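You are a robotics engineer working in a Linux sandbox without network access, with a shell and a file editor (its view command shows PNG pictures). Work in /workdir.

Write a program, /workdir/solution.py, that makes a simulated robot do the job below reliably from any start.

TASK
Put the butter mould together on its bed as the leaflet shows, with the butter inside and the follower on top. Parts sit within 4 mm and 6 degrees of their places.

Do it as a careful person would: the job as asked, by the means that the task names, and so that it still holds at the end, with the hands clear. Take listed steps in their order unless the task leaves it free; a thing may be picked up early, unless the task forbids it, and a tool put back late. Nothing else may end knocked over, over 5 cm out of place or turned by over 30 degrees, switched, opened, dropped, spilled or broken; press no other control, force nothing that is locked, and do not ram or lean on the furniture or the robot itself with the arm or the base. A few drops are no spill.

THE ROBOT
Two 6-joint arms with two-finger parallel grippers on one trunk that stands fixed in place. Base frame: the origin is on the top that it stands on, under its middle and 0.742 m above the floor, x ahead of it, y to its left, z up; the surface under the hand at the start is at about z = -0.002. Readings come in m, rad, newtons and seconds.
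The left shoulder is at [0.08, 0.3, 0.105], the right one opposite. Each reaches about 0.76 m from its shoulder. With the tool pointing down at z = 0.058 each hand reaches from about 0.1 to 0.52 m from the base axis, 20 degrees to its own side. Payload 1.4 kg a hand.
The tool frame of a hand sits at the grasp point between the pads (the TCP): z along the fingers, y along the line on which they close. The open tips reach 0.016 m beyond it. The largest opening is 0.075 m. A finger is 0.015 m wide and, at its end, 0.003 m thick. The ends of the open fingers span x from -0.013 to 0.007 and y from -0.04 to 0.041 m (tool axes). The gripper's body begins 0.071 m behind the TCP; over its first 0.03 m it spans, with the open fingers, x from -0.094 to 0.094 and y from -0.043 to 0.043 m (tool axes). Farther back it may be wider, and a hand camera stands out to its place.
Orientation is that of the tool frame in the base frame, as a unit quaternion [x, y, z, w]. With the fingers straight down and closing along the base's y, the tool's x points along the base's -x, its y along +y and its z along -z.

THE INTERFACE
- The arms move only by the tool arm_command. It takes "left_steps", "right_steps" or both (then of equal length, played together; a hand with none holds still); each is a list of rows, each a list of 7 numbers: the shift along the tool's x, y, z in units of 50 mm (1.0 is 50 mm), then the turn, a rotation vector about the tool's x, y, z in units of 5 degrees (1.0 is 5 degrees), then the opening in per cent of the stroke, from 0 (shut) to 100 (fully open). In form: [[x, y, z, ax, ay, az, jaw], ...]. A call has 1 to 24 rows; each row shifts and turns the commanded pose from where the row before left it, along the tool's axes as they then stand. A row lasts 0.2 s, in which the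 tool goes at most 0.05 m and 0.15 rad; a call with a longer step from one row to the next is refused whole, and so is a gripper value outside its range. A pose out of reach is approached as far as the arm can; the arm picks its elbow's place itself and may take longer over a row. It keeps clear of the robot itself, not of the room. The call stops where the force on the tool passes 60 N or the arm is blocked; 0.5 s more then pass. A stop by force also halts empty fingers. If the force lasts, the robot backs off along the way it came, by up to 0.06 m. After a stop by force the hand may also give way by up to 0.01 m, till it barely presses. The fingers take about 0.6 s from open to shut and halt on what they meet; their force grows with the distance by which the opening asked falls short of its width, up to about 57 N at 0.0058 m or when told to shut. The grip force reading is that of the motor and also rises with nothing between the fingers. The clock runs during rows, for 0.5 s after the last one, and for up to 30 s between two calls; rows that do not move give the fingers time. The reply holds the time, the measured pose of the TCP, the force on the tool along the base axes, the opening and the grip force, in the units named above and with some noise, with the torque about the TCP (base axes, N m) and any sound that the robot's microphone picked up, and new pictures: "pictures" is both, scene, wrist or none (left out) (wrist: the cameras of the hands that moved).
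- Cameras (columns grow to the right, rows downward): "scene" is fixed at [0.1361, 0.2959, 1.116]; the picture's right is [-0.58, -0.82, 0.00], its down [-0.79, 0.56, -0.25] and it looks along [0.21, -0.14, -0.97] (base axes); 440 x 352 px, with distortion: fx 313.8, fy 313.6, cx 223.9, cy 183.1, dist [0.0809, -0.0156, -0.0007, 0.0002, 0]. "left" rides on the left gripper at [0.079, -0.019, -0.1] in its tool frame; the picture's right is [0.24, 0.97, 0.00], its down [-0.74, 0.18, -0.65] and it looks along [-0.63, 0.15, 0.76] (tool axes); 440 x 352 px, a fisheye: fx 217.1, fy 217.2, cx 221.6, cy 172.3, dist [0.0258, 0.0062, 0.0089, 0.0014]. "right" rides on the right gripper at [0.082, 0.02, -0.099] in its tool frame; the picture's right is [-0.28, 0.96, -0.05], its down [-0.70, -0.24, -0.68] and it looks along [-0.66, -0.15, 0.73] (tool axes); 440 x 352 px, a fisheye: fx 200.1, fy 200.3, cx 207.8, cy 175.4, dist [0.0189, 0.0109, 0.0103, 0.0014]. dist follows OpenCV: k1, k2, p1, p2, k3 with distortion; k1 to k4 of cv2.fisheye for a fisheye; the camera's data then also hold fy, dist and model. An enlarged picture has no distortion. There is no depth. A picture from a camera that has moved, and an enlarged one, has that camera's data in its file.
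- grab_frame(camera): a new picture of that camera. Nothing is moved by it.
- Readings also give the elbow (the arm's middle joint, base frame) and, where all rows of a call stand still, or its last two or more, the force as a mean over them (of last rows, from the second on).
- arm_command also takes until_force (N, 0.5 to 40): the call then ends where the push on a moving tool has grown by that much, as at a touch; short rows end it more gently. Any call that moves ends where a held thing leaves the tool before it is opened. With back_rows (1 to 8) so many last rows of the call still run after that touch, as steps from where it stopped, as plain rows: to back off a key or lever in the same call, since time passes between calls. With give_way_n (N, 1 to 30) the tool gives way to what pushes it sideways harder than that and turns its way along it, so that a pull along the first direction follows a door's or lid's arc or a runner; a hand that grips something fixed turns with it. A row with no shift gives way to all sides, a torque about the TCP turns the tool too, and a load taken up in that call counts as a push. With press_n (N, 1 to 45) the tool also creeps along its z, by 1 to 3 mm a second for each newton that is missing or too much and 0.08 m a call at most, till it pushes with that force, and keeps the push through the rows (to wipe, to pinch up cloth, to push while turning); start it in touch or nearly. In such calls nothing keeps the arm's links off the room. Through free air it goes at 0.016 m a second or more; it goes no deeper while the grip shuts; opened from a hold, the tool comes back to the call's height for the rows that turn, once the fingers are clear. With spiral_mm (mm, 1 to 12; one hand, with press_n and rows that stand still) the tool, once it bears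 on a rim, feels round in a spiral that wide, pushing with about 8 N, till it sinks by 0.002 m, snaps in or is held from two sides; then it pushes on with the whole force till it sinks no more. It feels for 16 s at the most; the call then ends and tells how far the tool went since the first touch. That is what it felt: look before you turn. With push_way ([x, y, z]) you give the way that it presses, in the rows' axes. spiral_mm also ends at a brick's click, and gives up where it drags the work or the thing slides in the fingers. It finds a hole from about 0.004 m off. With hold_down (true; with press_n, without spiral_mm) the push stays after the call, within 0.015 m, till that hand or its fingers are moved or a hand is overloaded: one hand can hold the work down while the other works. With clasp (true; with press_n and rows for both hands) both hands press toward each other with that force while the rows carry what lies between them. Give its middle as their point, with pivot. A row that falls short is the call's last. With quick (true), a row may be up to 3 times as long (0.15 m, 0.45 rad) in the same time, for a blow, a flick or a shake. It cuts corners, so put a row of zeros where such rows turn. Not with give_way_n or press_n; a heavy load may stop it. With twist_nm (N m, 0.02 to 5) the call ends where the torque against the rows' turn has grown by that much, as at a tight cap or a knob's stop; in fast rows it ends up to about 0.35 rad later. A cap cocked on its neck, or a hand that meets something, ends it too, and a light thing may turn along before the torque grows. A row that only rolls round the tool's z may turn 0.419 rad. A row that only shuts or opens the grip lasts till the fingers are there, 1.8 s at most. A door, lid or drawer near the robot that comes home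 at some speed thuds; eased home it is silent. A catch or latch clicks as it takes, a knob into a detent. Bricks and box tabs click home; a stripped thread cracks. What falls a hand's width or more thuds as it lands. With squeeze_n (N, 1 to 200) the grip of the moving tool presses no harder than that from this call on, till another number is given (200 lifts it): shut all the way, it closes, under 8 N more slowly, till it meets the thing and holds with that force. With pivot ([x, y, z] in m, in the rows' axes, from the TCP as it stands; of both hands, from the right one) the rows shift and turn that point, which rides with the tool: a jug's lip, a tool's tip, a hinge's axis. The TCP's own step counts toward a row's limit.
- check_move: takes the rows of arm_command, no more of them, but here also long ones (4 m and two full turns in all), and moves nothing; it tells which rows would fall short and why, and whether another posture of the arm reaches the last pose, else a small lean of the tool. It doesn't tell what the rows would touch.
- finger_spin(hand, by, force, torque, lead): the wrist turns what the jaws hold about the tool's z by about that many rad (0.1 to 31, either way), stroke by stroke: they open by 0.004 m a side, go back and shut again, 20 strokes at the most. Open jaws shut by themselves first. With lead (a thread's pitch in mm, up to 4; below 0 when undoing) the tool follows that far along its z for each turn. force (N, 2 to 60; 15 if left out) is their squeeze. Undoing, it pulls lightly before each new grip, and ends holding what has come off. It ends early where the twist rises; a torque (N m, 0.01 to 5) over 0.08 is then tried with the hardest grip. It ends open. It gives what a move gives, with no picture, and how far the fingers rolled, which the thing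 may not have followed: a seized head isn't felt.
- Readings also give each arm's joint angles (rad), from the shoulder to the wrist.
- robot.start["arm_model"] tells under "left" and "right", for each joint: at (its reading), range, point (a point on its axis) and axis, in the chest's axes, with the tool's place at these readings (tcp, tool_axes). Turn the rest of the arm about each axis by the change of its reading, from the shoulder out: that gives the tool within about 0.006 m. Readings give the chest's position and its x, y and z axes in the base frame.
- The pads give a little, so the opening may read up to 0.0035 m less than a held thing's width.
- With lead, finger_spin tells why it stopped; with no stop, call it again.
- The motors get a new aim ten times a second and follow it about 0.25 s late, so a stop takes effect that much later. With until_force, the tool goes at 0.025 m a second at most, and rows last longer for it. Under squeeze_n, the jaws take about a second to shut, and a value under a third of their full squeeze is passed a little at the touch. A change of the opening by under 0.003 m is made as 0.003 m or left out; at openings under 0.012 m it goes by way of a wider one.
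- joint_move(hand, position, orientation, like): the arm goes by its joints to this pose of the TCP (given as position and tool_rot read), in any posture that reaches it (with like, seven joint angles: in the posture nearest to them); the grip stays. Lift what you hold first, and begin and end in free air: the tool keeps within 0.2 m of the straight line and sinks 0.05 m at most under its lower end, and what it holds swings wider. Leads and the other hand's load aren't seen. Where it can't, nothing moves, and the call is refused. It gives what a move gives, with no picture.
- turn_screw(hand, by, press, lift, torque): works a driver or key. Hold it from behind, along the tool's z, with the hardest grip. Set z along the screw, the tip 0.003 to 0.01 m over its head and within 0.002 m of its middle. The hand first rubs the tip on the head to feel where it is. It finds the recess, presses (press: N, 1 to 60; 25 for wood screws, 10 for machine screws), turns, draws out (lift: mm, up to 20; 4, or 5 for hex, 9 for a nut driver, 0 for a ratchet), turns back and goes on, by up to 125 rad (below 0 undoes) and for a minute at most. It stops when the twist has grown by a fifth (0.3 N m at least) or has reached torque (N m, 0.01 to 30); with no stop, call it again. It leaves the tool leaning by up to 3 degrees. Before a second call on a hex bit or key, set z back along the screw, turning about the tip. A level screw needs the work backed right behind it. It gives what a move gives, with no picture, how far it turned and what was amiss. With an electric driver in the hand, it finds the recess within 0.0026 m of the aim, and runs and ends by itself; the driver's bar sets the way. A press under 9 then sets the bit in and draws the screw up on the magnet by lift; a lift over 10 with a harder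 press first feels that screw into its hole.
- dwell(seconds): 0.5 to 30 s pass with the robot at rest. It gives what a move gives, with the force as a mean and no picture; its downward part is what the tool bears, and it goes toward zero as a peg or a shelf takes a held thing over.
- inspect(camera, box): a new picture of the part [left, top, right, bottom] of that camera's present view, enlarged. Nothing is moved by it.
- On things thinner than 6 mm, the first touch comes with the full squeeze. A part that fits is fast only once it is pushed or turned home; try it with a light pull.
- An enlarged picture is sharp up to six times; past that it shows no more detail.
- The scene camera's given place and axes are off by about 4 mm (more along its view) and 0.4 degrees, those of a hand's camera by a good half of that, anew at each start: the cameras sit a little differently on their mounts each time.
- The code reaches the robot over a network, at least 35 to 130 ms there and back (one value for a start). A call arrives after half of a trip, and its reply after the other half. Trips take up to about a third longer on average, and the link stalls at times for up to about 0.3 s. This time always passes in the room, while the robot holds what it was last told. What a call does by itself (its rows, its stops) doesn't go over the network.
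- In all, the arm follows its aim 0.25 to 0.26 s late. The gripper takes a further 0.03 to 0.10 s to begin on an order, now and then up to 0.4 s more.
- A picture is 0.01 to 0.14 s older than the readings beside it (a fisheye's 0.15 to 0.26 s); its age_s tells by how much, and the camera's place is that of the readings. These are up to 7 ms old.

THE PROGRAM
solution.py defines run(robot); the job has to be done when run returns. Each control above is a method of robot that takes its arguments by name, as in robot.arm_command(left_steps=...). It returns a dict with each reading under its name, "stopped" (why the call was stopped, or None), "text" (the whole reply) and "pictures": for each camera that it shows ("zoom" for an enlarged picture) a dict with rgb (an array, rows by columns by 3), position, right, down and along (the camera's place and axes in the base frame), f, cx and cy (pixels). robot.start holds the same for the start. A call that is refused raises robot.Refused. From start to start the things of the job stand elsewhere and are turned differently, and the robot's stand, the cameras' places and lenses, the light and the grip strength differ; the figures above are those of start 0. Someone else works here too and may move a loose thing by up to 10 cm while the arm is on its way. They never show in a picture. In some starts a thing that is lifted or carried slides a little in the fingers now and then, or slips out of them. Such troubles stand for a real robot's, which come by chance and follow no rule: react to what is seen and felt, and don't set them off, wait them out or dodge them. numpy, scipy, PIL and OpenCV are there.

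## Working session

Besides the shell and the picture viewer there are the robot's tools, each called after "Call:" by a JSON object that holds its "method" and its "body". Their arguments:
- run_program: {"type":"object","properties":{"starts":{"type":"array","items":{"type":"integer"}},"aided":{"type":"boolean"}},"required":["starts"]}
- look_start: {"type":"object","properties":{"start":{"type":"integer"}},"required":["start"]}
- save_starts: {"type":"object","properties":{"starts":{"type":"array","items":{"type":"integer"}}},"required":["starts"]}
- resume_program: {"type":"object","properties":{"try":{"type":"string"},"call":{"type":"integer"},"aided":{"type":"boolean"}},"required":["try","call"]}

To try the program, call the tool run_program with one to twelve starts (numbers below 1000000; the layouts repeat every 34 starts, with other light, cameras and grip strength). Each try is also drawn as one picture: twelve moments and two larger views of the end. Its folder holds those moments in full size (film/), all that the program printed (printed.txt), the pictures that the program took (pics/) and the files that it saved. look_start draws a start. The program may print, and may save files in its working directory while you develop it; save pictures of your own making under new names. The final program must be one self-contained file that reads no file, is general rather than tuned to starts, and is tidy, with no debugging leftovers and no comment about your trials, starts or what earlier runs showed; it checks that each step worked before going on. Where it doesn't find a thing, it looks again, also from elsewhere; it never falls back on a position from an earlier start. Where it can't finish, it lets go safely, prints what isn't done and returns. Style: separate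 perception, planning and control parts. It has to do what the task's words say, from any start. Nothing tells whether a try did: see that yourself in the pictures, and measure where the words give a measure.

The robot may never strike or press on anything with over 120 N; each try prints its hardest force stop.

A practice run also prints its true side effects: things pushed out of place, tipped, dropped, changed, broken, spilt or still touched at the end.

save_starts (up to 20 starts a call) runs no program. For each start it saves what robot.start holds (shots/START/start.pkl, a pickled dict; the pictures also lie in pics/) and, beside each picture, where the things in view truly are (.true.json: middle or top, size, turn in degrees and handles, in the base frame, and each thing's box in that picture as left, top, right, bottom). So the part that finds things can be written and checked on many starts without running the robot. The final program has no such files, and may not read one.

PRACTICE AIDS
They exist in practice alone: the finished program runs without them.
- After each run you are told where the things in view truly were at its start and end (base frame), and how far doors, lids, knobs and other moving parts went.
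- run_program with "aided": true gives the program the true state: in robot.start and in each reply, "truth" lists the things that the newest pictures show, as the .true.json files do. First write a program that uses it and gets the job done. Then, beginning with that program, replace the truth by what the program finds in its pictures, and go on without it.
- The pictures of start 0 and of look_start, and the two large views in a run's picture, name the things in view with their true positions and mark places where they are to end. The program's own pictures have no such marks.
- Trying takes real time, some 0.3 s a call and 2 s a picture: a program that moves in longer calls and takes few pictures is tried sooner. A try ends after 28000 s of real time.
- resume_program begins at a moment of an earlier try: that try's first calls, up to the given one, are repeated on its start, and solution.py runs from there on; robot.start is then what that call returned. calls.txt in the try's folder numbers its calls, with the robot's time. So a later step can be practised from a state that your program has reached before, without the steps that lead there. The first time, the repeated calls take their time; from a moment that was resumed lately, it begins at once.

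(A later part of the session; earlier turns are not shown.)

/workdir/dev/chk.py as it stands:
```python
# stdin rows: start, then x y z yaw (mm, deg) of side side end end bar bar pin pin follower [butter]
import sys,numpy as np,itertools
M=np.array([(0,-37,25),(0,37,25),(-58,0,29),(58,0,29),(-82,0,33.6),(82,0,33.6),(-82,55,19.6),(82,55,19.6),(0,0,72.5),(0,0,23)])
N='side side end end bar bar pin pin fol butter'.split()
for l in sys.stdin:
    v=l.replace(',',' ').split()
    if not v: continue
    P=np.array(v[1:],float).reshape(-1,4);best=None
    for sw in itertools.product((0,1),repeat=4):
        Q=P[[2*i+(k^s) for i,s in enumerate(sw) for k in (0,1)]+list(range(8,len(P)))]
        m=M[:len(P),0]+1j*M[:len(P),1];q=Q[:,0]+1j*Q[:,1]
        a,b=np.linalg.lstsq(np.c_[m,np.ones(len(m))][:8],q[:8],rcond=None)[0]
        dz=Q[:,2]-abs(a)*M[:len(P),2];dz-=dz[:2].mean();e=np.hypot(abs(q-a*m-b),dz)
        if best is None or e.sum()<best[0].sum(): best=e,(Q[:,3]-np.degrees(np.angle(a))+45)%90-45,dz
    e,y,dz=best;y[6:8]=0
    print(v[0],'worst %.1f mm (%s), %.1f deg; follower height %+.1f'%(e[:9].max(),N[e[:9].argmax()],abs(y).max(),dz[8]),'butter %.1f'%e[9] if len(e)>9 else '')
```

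View /workdir/runs/093_start725/film.png

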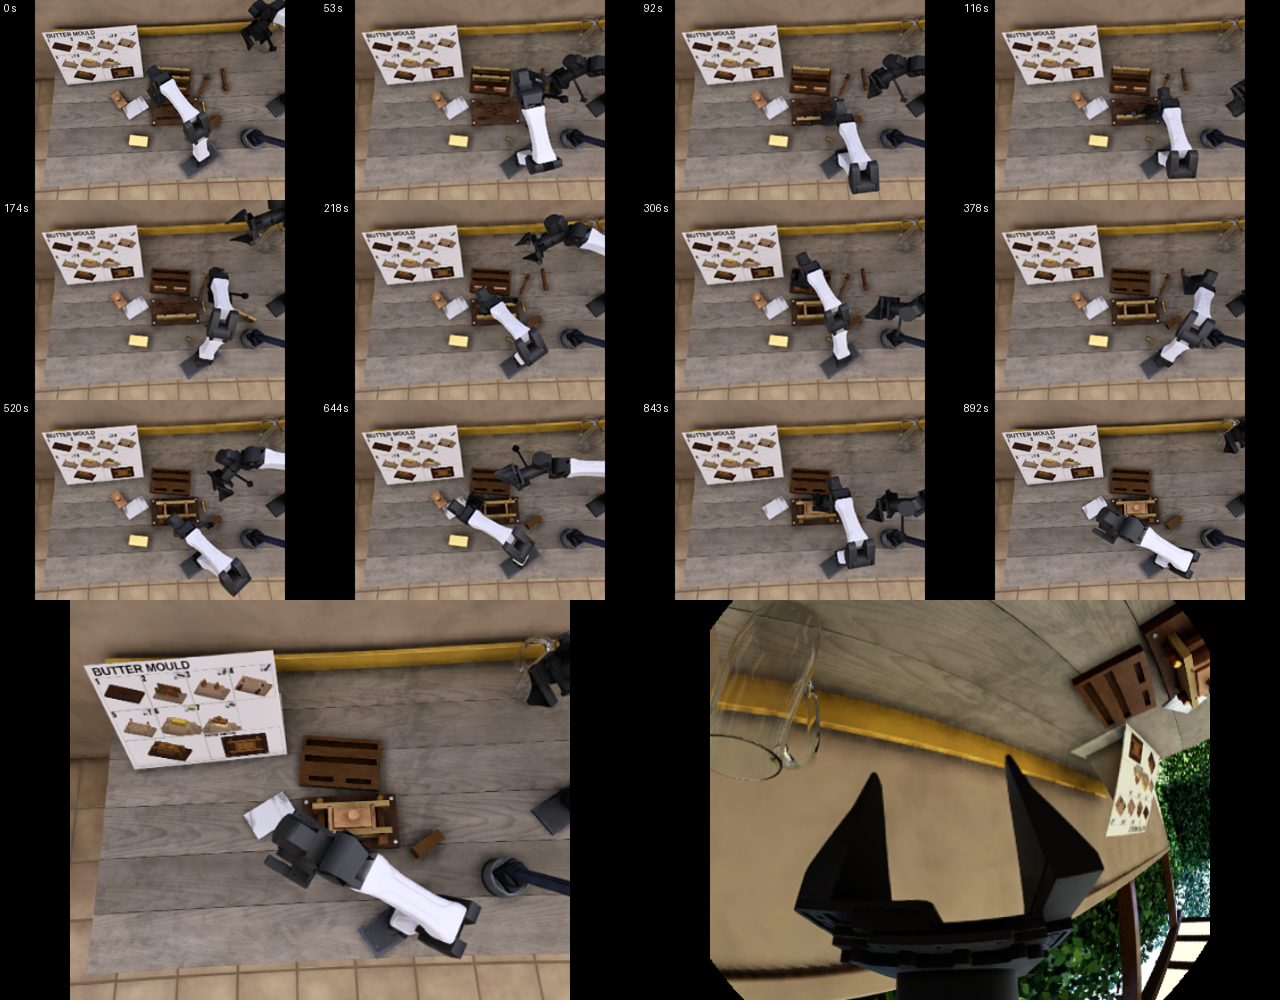

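```bash
cd /workdir && awk '$1>615 && $1<=682{printf "%s:%s:%s ", $1,$2,substr($4,1,3)}' runs/093_start725/calls.txt; echo; sed -n 1,78p src/f_scene.py; cat build.py
```

```text
616:649.5:gra 617:649.6:ins 618:649.7:ins 619:651.6:arm 620:652.6:arm 621:653.6:arm 622:655.0:arm 623:656.2:arm 624:657.4:arm 625:658.8:arm 626:659.8:arm 627:660.8:arm 628:661.9:arm 629:662.0:gra 630:662.1:ins 631:662.2:ins 632:662.3:ins 633:664.2:arm 634:666.0:arm 635:666.1:gra 636:666.2:ins 637:666.3:ins 638:666.4:ins 639:676.5:arm 640:677.5:arm 641:677.5:gra 642:682.9:arm 643:684.1:arm 644:684.2:gra 645:684.3:ins 646:684.4:ins 647:686.2:arm 648:686.3:gra 649:686.4:ins 650:686.5:ins 651:688.4:arm 652:689.4:arm 653:690.6:arm 654:691.6:dwe 655:692.7:dwe 656:693.7:arm 657:694.8:dwe 658:695.8:arm 659:696.9:dwe 660:697.9:arm 661:699.0:dwe 662:700.0:arm 663:701.1:dwe 664:702.5:arm 665:703.6:dwe 666:704.7:dwe 667:705.8:dwe 668:706.9:dwe 669:707.9:arm 670:709.0:arm 671:710.1:dwe 672:711.2:dwe 673:712.2:arm 674:713.3:dwe 675:714.3:arm 676:715.4:dwe 677:716.4:arm 678:717.5:dwe 679:718.5:arm 680:719.6:dwe 681:721.0:arm 682:722.0:dwe 


class Stance(Frame):
    """The true tool pose of an arm at one reading, with the camera and the solids that ride on it."""

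    def __init__(self, limb, read, opening):
        super().__init__()
        self.limb, self.read, self.opening, self.load = limb, read, opening, limb.load
        self.expect()
        figure = limb.figure
        self.camera = Frame(figure.mount, self)
        links = inverse(self.local) @ figure.link_poses(figure.kin.solve(self.local))
        self.solids = [Body("robot", shape, shift(y=sign * opening / 2), self) for sign, shape in figure.gloves.items()]
        self.solids += [Body("robot", shape, where, self)
                        for shape, where in zip([figure.PALM, *figure.LINKS], [None, *links])]
        self.bracket = [Body("robot", figure.CAMERA, None, self.camera), Body("robot", figure.stalk, None, self)]

    def expect(self):
        """Goes back to the pose that is to be expected from what the other stances have shown."""
        self.limb.calibration.forget(self)
        error, self.doubt = self.limb.calibration.error(self.read, self.load)
        self.local = nudged(self.read, error)


class Limb:
    """What is known of one arm."""

    def __init__(self, hand, start):
        self.hand, self.held, self.load, self.width, self.stance = hand, None, 0.0, 0.0, None
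        self.figure = Figure(hand, inverse(self.reading(start)) @ Picture.placed(start["pictures"][hand]))
        self.kin, self.calibration = self.figure.kin, Calibration(self.figure.kin)
        self.setbacks = []      # the postures in which steps have failed
        self.update(start)

    def reading(self, reply):
        return pose(Rotation.from_quat(reply[self.hand + "_tool_rot"]).as_matrix(), reply[self.hand + "_position"])

    def update(self, reply):
        read, opening, old = self.reading(reply), reply[self.hand + "_grip_width"], self.stance
        if (not old or abs(opening - old.opening) > MM
                or norm(twist_between(old.read, read) * (1, 1, 1, 0.07, 0.07, 0.07)) > 0.4 * MM):
            self.stance = Stance(self, read, opening)
        if self.held:
            self.held.parent = self.stance

    @property
    def tool(self):
        return self.stance.local

    @property
    def posture(self):
        return self.kin.solve(self.tool)

    @property
    def cargo(self):
        """Points of the held part in the tool's frame."""
        return apply(self.held.local, dots(self.held.shape)) if self.held else None

    def take(self, part):
        part.attach(self.stance)
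        self.held, self.load, self.width = part, Kit.MASSES[part.kind] * (part.shape.mm / MM) ** 3, self.stance.opening

    def still_holds(self):
        return self.stance.opening > max(0.35 * self.width, 2.5 * MM)

    def let_go(self):
        if self.held:
            self.held.attach(None)
        self.held, self.load = None, 0.0

    def reading_for(self, tool):
        """What the motors will read when the tool is truly at this pose."""
        read = tool
        for _ in range(3):
            read = tool @ inverse(nudged(np.eye(4), self.calibration.error(read, self.load)[0]))
        return read


import glob,re,ast
text=''.join(open(f).read() for f in sorted(glob.glob('/workdir/src/*.py')))
out=[l for l in text.split('\n') if not re.match(r'\s*(if .*: )?debug(_save)?\(',l)]
text='\n'.join(out).rstrip()+'\n\n\ndef run(robot):\n    Job(robot).run()\n'
ast.parse(text);assert 'debug' not in text and 'REC.' not in text
open('/workdir/solution.py','w').write(text);print(len(out),'lines')
```

Call:
{"method": "run_program", "body": {"starts": [731,732,733,734,735,736]}}

```text
start 731: the program ran to its end; ended at 1032 s after 1031 calls; force stops 0; side effects: none; picture: runs/094_start731/film.png
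truly, at the start (base frame, m): long mould side middle [0.371, -0.112, 0.038], turned -169.0 degrees; short mould end middle [0.415, -0.037, 0.034], turned 11.0 degrees; tie bar middle [0.144, -0.185, 0.01], turned -143.0 degrees; brass pin middle [0.232, 0.243, 0.005], turned -121.0 degrees; long mould side middle [0.381, -0.164, 0.038], turned -169.0 degrees; short mould end middle [0.301, -0.059, 0.034], turned 11.0 degrees; tie bar middle [0.467, -0.264, 0.01], turned 146.0 degrees; brass pin middle [0.321, 0.228, 0.005], turned 154.0 degrees; butter pat middle [0.42, 0.265, 0.022], turned -132.0 degrees; knobbed follower middle [0.569, 0.213, 0.026], turned 80.0 degrees; board holder middle [0.37, -0.106, 0.007], turned -169.0 degrees; pin holder middle [0.111, 0.114, 0.021], turned -128.0 degrees; butter mould leaflet middle [0.758, -0.193, 0.123], turned -167.0 degrees; marble slab middle [0.652, 0.04, 0.002], turned 155.0 degrees
truly, at the end (base frame, m): long mould side middle [0.327, 0.103, 0.047], turned -168.0 degrees; short mould end middle [0.275, 0.051, 0.052], turned 102.0 degrees; tie bar middle [0.25, 0.048, 0.057], turned -168.0 degrees; brass pin middle [0.431, 0.026, 0.042], turned 177.0 degrees; long mould side middle [0.343, 0.027, 0.047], turned 12.0 degrees; short mould end middle [0.395, 0.076, 0.052], turned -78.0 degrees; tie bar middle [0.419, 0.084, 0.057], turned -168.0 degrees; brass pin middle [0.262, -0.01, 0.042], turned 31.0 degrees; butter pat middle [0.336, 0.066, 0.045], turned -170.0 degrees; knobbed follower middle [0.335, 0.066, 0.097], turned 12.0 degrees; board holder middle [0.37, -0.106, 0.007], turned -169.0 degrees
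The mould is put together.

start 732: the program ran to its end; ended at 830 s after 804 calls; force stops 0; side effects: none; picture: runs/094_start732/film.png
truly, at the start (base frame, m): long mould side middle [0.474, 0.083, 0.029], turned -120.0 degrees; short mould end middle [0.448, 0.163, 0.025], turned 60.0 degrees; tie bar middle [0.33, -0.103, 0.002], turned -116.0 degrees; brass pin middle [0.181, -0.049, -0.003], turned -25.0 degrees; long mould side middle [0.517, 0.057, 0.029], turned -120.0 degrees; short mould end middle [0.391, 0.067, 0.025], turned 60.0 degrees; tie bar middle [0.232, -0.198, 0.002], turned 89.0 degrees; brass pin middle [0.35, -0.031, -0.003], turned 57.0 degrees; butter pat middle [0.559, 0.252, 0.014], turned -130.0 degrees; knobbed follower middle [0.381, 0.382, 0.017], turned 40.0 degrees; marble slab middle [0.506, 0.338, -0.006], turned -131.0 degrees; buttermilk jug middle [0.303, -0.463, 0.095], turned 68.0 degrees; board holder middle [0.468, 0.086, -0.001], turned -120.0 degrees; pin holder middle [0.14, 0.041, 0.006], turned -102.0 degrees; butter mould leaflet middle [0.798, 0.287, 0.124], turned -117.0 degrees
truly, at the end (base frame, m): long mould side middle [0.282, 0.183, 0.038], turned -122.0 degrees; short mould end middle [0.346, 0.213, 0.042], turned -32.0 degrees; tie bar middle [0.358, 0.234, 0.047], turned -122.0 degrees; brass pin middle [0.316, 0.063, 0.033], turned -163.0 degrees; long mould side middle [0.346, 0.143, 0.038], turned 57.0 degrees; short mould end middle [0.282, 0.114, 0.042], turned 147.0 degrees; tie bar middle [0.268, 0.093, 0.047], turned -123.0 degrees; brass pin middle [0.406, 0.204, 0.033], turned 165.0 degrees; knobbed follower middle [0.314, 0.164, 0.086], turned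 58.0 degrees; buttermilk jug middle [0.303, -0.463, 0.095], turned 68.0 degrees; marble slab middle [0.506, 0.338, -0.006], turned -131.0 degrees; pin holder middle [0.14, 0.041, 0.006], turned -102.0 degrees; board holder middle [0.468, 0.086, -0.001], turned -121.0 degrees
The mould is put together.

start 733: the program ran to its end; ended at 912 s after 847 calls; force stops 0; side effects: none; picture: runs/094_start733/film.png
truly, at the start (base frame, m): long mould side middle [0.576, 0.252, 0.028], turned -116.0 degrees; short mould end middle [0.547, 0.323, 0.024], turned 64.0 degrees; tie bar middle [0.245, 0.0, 0.004], turned -120.0 degrees; brass pin middle [0.222, 0.311, -0.001], turned -72.0 degrees; long mould side middle [0.618, 0.232, 0.028], turned -116.0 degrees; short mould end middle [0.502, 0.232, 0.024], turned 64.0 degrees; tie bar middle [0.253, -0.145, 0.004], turned -77.0 degrees; brass pin middle [0.143, 0.35, -0.001], turned 78.0 degrees; butter pat middle [0.481, 0.014, 0.022], turned 48.0 degrees; knobbed follower middle [0.366, 0.412, 0.017], turned -23.0 degrees; board holder middle [0.571, 0.255, 0.001], turned -116.0 degrees; buttermilk jug middle [0.231, -0.421, 0.098], turned 62.0 degrees; marble slab middle [0.448, 0.044, -0.004], turned -158.0 degrees; pin holder middle [0.147, 0.06, 0.007], turned -125.0 degrees; butter mould leaflet middle [0.829, 0.22, 0.134], turned -127.0 degrees
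truly, at the end (base frame, m): long mould side middle [0.29, 0.205, 0.036], turned -133.0 degrees; short mould end middle [0.278, 0.143, 0.04], turned -42.0 degrees; tie bar middle [0.366, 0.238, 0.044], turned -132.0 degrees; brass pin middle [0.301, 0.092, 0.031], turned -137.0 degrees; long mould side middle [0.34, 0.16, 0.036], turned 47.0 degrees; short mould end middle [0.351, 0.222, 0.04], turned -43.0 degrees; tie bar middle [0.263, 0.127, 0.044], turned -132.0 degrees; brass pin middle [0.405, 0.204, 0.031], turned 52.0 degrees; butter pat middle [0.314, 0.18, 0.034], turned 48.0 degrees; knobbed follower middle [0.315, 0.182, 0.08], turned -132.0 degrees; buttermilk jug middle [0.231, -0.421, 0.098], turned 62.0 degrees; board holder middle [0.569, 0.256, 0.001], turned -116.0 degrees; marble slab middle [0.448, 0.044, -0.003], turned -158.0 degrees; pin holder middle [0.147, 0.06, 0.007], turned -125.0 degrees
The mould is put together.

start 734: the program ran to its end; ended at 965 s after 874 calls; force stops 0; side effects: none; picture: runs/094_start734/film.png
truly, at the start (base frame, m): long mould side middle [0.516, -0.093, 0.035], turned -85.0 degrees; short mould end middle [0.449, -0.042, 0.031], turned 96.0 degrees; tie bar middle [0.357, -0.274, 0.008], turned -95.0 degrees; brass pin middle [0.114, -0.041, 0.003], turned 10.0 degrees; long mould side middle [0.567, -0.089, 0.035], turned -85.0 degrees; short mould end middle [0.458, -0.154, 0.031], turned 95.0 degrees; tie bar middle [0.556, -0.31, 0.008], turned -101.0 degrees; brass pin middle [0.138, -0.162, 0.003], turned -76.0 degrees; butter pat middle [0.411, 0.145, 0.028], turned 64.0 degrees; knobbed follower middle [0.247, 0.182, 0.023], turned -69.0 degrees; marble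 slab middle [0.425, 0.18, 0.0], turned -108.0 degrees; pin holder middle [0.191, -0.267, 0.018], turned -119.0 degrees; butter mould leaflet middle [0.65, 0.266, 0.128], turned -104.0 degrees; board holder middle [0.51, -0.093, 0.005], turned -85.0 degrees; buttermilk jug middle [0.577, -0.635, 0.101], turned 96.0 degrees
truly, at the end (base frame, m): long mould side middle [0.251, -0.084, 0.044], turned -92.0 degrees; short mould end middle [0.286, -0.144, 0.048], turned -3.0 degrees; tie bar middle [0.285, -0.169, 0.053], turned -92.0 degrees; brass pin middle [0.347, -0.004, 0.039], turned -8.0 degrees; long mould side middle [0.326, -0.087, 0.044], turned 88.0 degrees; short mould end middle [0.29, -0.026, 0.048], turned -3.0 degrees; tie bar middle [0.29, -0.002, 0.053], turned -92.0 degrees; brass pin middle [0.342, -0.171, 0.039], turned 27.0 degrees; knobbed follower middle [0.288, -0.086, 0.092], turned -92.0 degrees; pin holder middle [0.191, -0.267, 0.018], turned -119.0 degrees; board holder middle [0.508, -0.093, 0.005], turned -86.0 degrees; marble slab middle [0.425, 0.18, 0.0], turned -108.0 degrees; butter mould leaflet middle [0.65, 0.266, 0.128], turned -104.0 degrees
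The mould is put together.

start 735: the program ran to its end; ended at 850 s after 820 calls; force stops 0; side effects: none; picture: runs/094_start735/film.png
truly, at the start (base frame, m): long mould side middle [0.501, 0.221, 0.032], turned -102.0 degrees; short mould end middle [0.451, 0.288, 0.028], turned 78.0 degrees; tie bar middle [0.339, -0.038, 0.006], turned -178.0 degrees; brass pin middle [0.153, 0.145, 0.001], turned -77.0 degrees; long mould side middle [0.55, 0.211, 0.032], turned -102.0 degrees; short mould end middle [0.429, 0.18, 0.028], turned 78.0 degrees; tie bar middle [0.489, -0.083, 0.006], turned -99.0 degrees; brass pin middle [0.297, 0.041, 0.001], turned 28.0 degrees; butter pat middle [0.517, 0.443, 0.017], turned -113.0 degrees; knobbed follower middle [0.239, 0.482, 0.021], turned 32.0 degrees; buttermilk jug middle [0.547, -0.362, 0.099], turned 77.0 degrees; marble slab middle [0.403, 0.466, -0.002], turned -93.0 degrees; pin holder middle [0.191, 0.054, 0.016], turned -79.0 degrees; board holder middle [0.495, 0.222, 0.003], turned -102.0 degrees
truly, at the end (base frame, m): long mould side middle [0.275, 0.254, 0.041], turned -101.0 degrees; short mould end middle [0.323, 0.304, 0.045], turned -10.0 degrees; tie bar middle [0.326, 0.328, 0.05], turned -100.0 degrees; brass pin middle [0.352, 0.156, 0.036], turned -111.0 degrees; long mould side middle [0.348, 0.24, 0.041], turned 80.0 degrees; short mould end middle [0.301, 0.19, 0.045], turned 170.0 degrees; tie bar middle [0.296, 0.166, 0.05], turned -100.0 degrees; brass pin middle [0.382, 0.318, 0.036], turned -81.0 degrees; knobbed follower middle [0.312, 0.246, 0.089], turned -101.0 degrees; marble slab middle [0.403, 0.466, -0.002], turned -93.0 degrees; buttermilk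 jug middle [0.547, -0.362, 0.099], turned 77.0 degrees; board holder middle [0.495, 0.222, 0.003], turned -102.0 degrees; pin holder middle [0.191, 0.054, 0.016], turned -79.0 degrees; butter mould leaflet middle [0.696, 0.532, 0.126], turned -103.0 degrees
The mould is put together.

start 736: the program ran to its end; ended at 860 s after 872 calls; force stops 0; side effects: none; picture: runs/094_start736/film.png
truly, at the start (base frame, m): long mould side middle [0.512, 0.133, 0.032], turned -124.0 degrees; short mould end middle [0.492, 0.21, 0.028], turned 59.0 degrees; tie bar middle [0.178, 0.351, 0.007], turned 146.0 degrees; brass pin middle [0.256, -0.032, 0.002], turned 163.0 degrees; long mould side middle [0.552, 0.107, 0.032], turned -124.0 degrees; short mould end middle [0.433, 0.123, 0.028], turned 56.0 degrees; tie bar middle [0.135, -0.017, 0.007], turned 121.0 degrees; brass pin middle [0.394, 0.009, 0.002], turned -103.0 degrees; butter pat middle [0.596, 0.427, 0.026], turned 90.0 degrees; knobbed follower middle [0.494, 0.523, 0.021], turned -141.0 degrees; buttermilk jug middle [0.337, -0.412, 0.101], turned 29.0 degrees
truly, at the end (base frame, m): long mould side middle [0.333, 0.283, 0.041], turned -130.0 degrees; short mould end middle [0.396, 0.302, 0.045], turned -40.0 degrees; tie bar middle [0.308, 0.201, 0.049], turned -130.0 degrees; brass pin middle [0.451, 0.286, 0.036], turned 118.0 degrees; long mould side middle [0.387, 0.237, 0.041], turned 50.0 degrees; short mould end middle [0.323, 0.217, 0.045], turned -40.0 degrees; tie bar middle [0.41, 0.321, 0.049], turned -130.0 degrees; brass pin middle [0.349, 0.167, 0.036], turned 39.0 degrees; knobbed follower middle [0.36, 0.26, 0.086], turned -130.0 degrees;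 buttermilk jug middle [0.337, -0.412, 0.101], turned 29.0 degrees; marble slab middle [0.579, 0.364, 0.0], turned -140.0 degrees; pin holder middle [0.187, 0.161, 0.011], turned -162.0 degrees; board holder middle [0.507, 0.136, 0.004], turned -124.0 degrees
The mould is put together.
```

```bash
cd /workdir && python dev/chk.py <<'E'
731 327 103 47 -168 343 27 47 12 275 51 52 102 395 76 52 -78 250 48 57 -168 419 84 57 -168 431 26 42 177 262 -10 42 31 335 66 97 12 336 66 45 -170
732 282 183 38 -122 346 143 38 57 346 213 42 -32 282 114 42 147 358 234 47 -122 268 93 47 -123 316 63 33 -163 406 204 33 165 314 164 86 58
733 290 205 36 -133 340 160 36 47 278 143 40 -42 351 222 40 -43 366 238 44 -132 263 127 44 -132 301 92 31 -137 405 204 31 52 315 182 80 -132 314 180 34 48
734 251 -84 44 -92 326 -87 44 88 286 -144 48 -3 290 -26 48 -3 285 -169 53 -92 290 -2 53 -92 347 -4 39 -8 342 -171 39 27 288 -86 92 -92
735 275 254 41 -101 348 240 41 80 323 304 45 -10 301 190 45 170 326 328 50 -100 296 166 50 -100 352 156 36 -111 382 318 36 -81 312 246 89 -101
736 333 283 41 -130 387 237 41 50 396 302 45 -40 323 217 45 -40 308 201 49 -130 410 321 49 -130 451 286 36 118 349 167 36 39 360 260 86 -130
E
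cmp solution.py runs/094_start736/solution.py && cmp solution.py runs/093_start749/solution.py && echo "file = tested file"; grep -n -E "truth|debug|pickle|[^.]\bopen\(|imwrite|/workdir|print\(" solution.py; python dev/flake.py
```

```text
731 worst 1.7 mm (end), 1.9 deg; follower height -0.1 butter 1.7
732 worst 0.8 mm (bar), 0.5 deg; follower height -0.4 
733 worst 1.1 mm (pin), 0.7 deg; follower height -0.1 butter 2.7
734 worst 0.8 mm (bar), 1.2 deg; follower height -0.4 
735 worst 1.1 mm (fol), 0.6 deg; follower height +0.2 
736 worst 1.1 mm (end), 0.4 deg; follower height -0.6 
file = tested file
2805:    def open(self, width, **options):
3197:            print("Stopped: %s." % trouble)
3346:        print("Not in place: %s." % ", ".join(undone) if undone else "The mould is put together.")
unused attrs set()
unused defs {'follower', 'pin'}
unused globals set()
```

View /workdir/runs/094_start735/film.png

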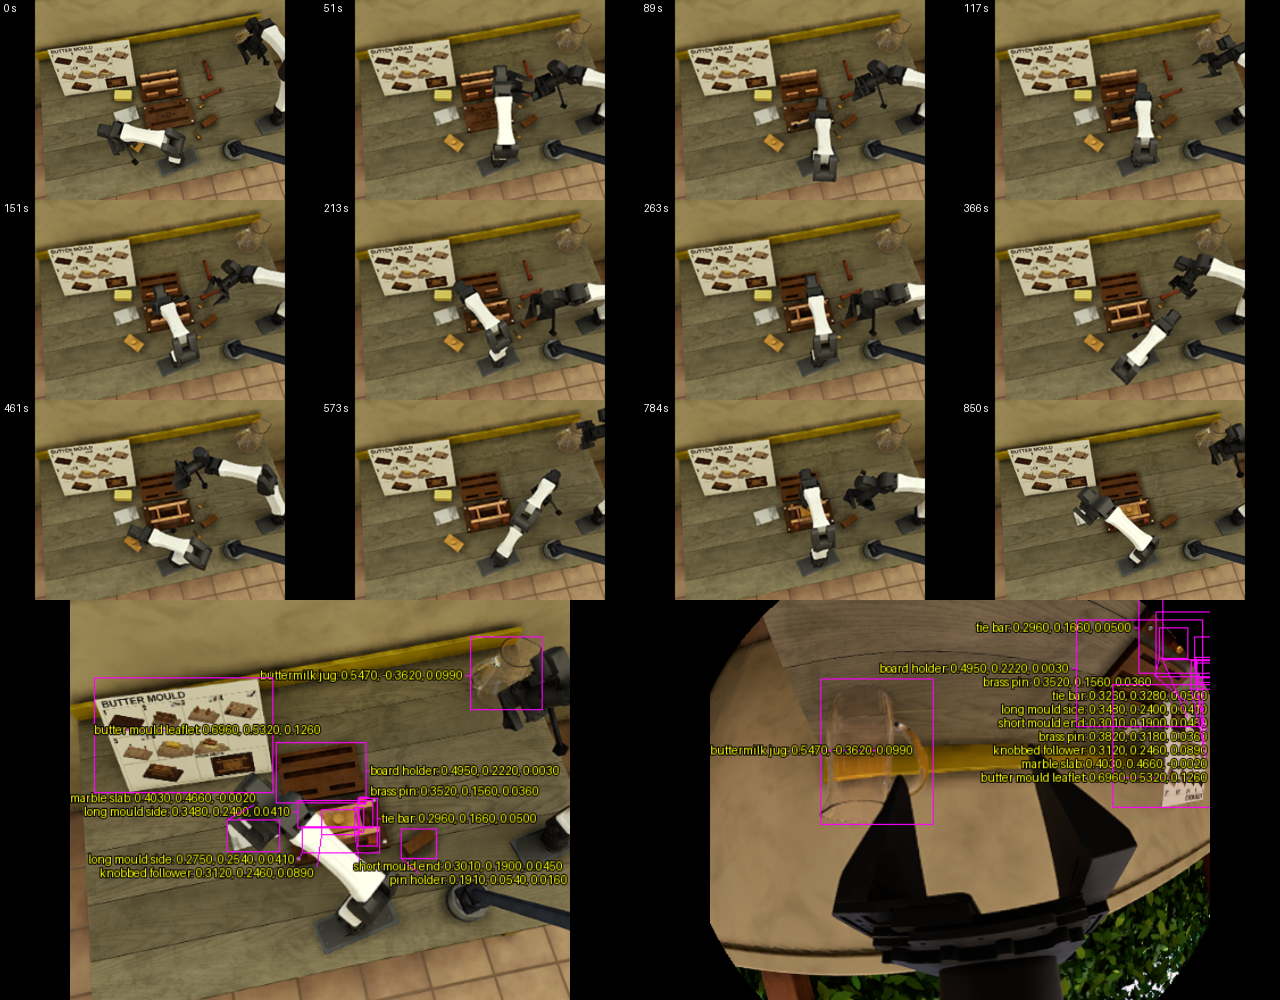

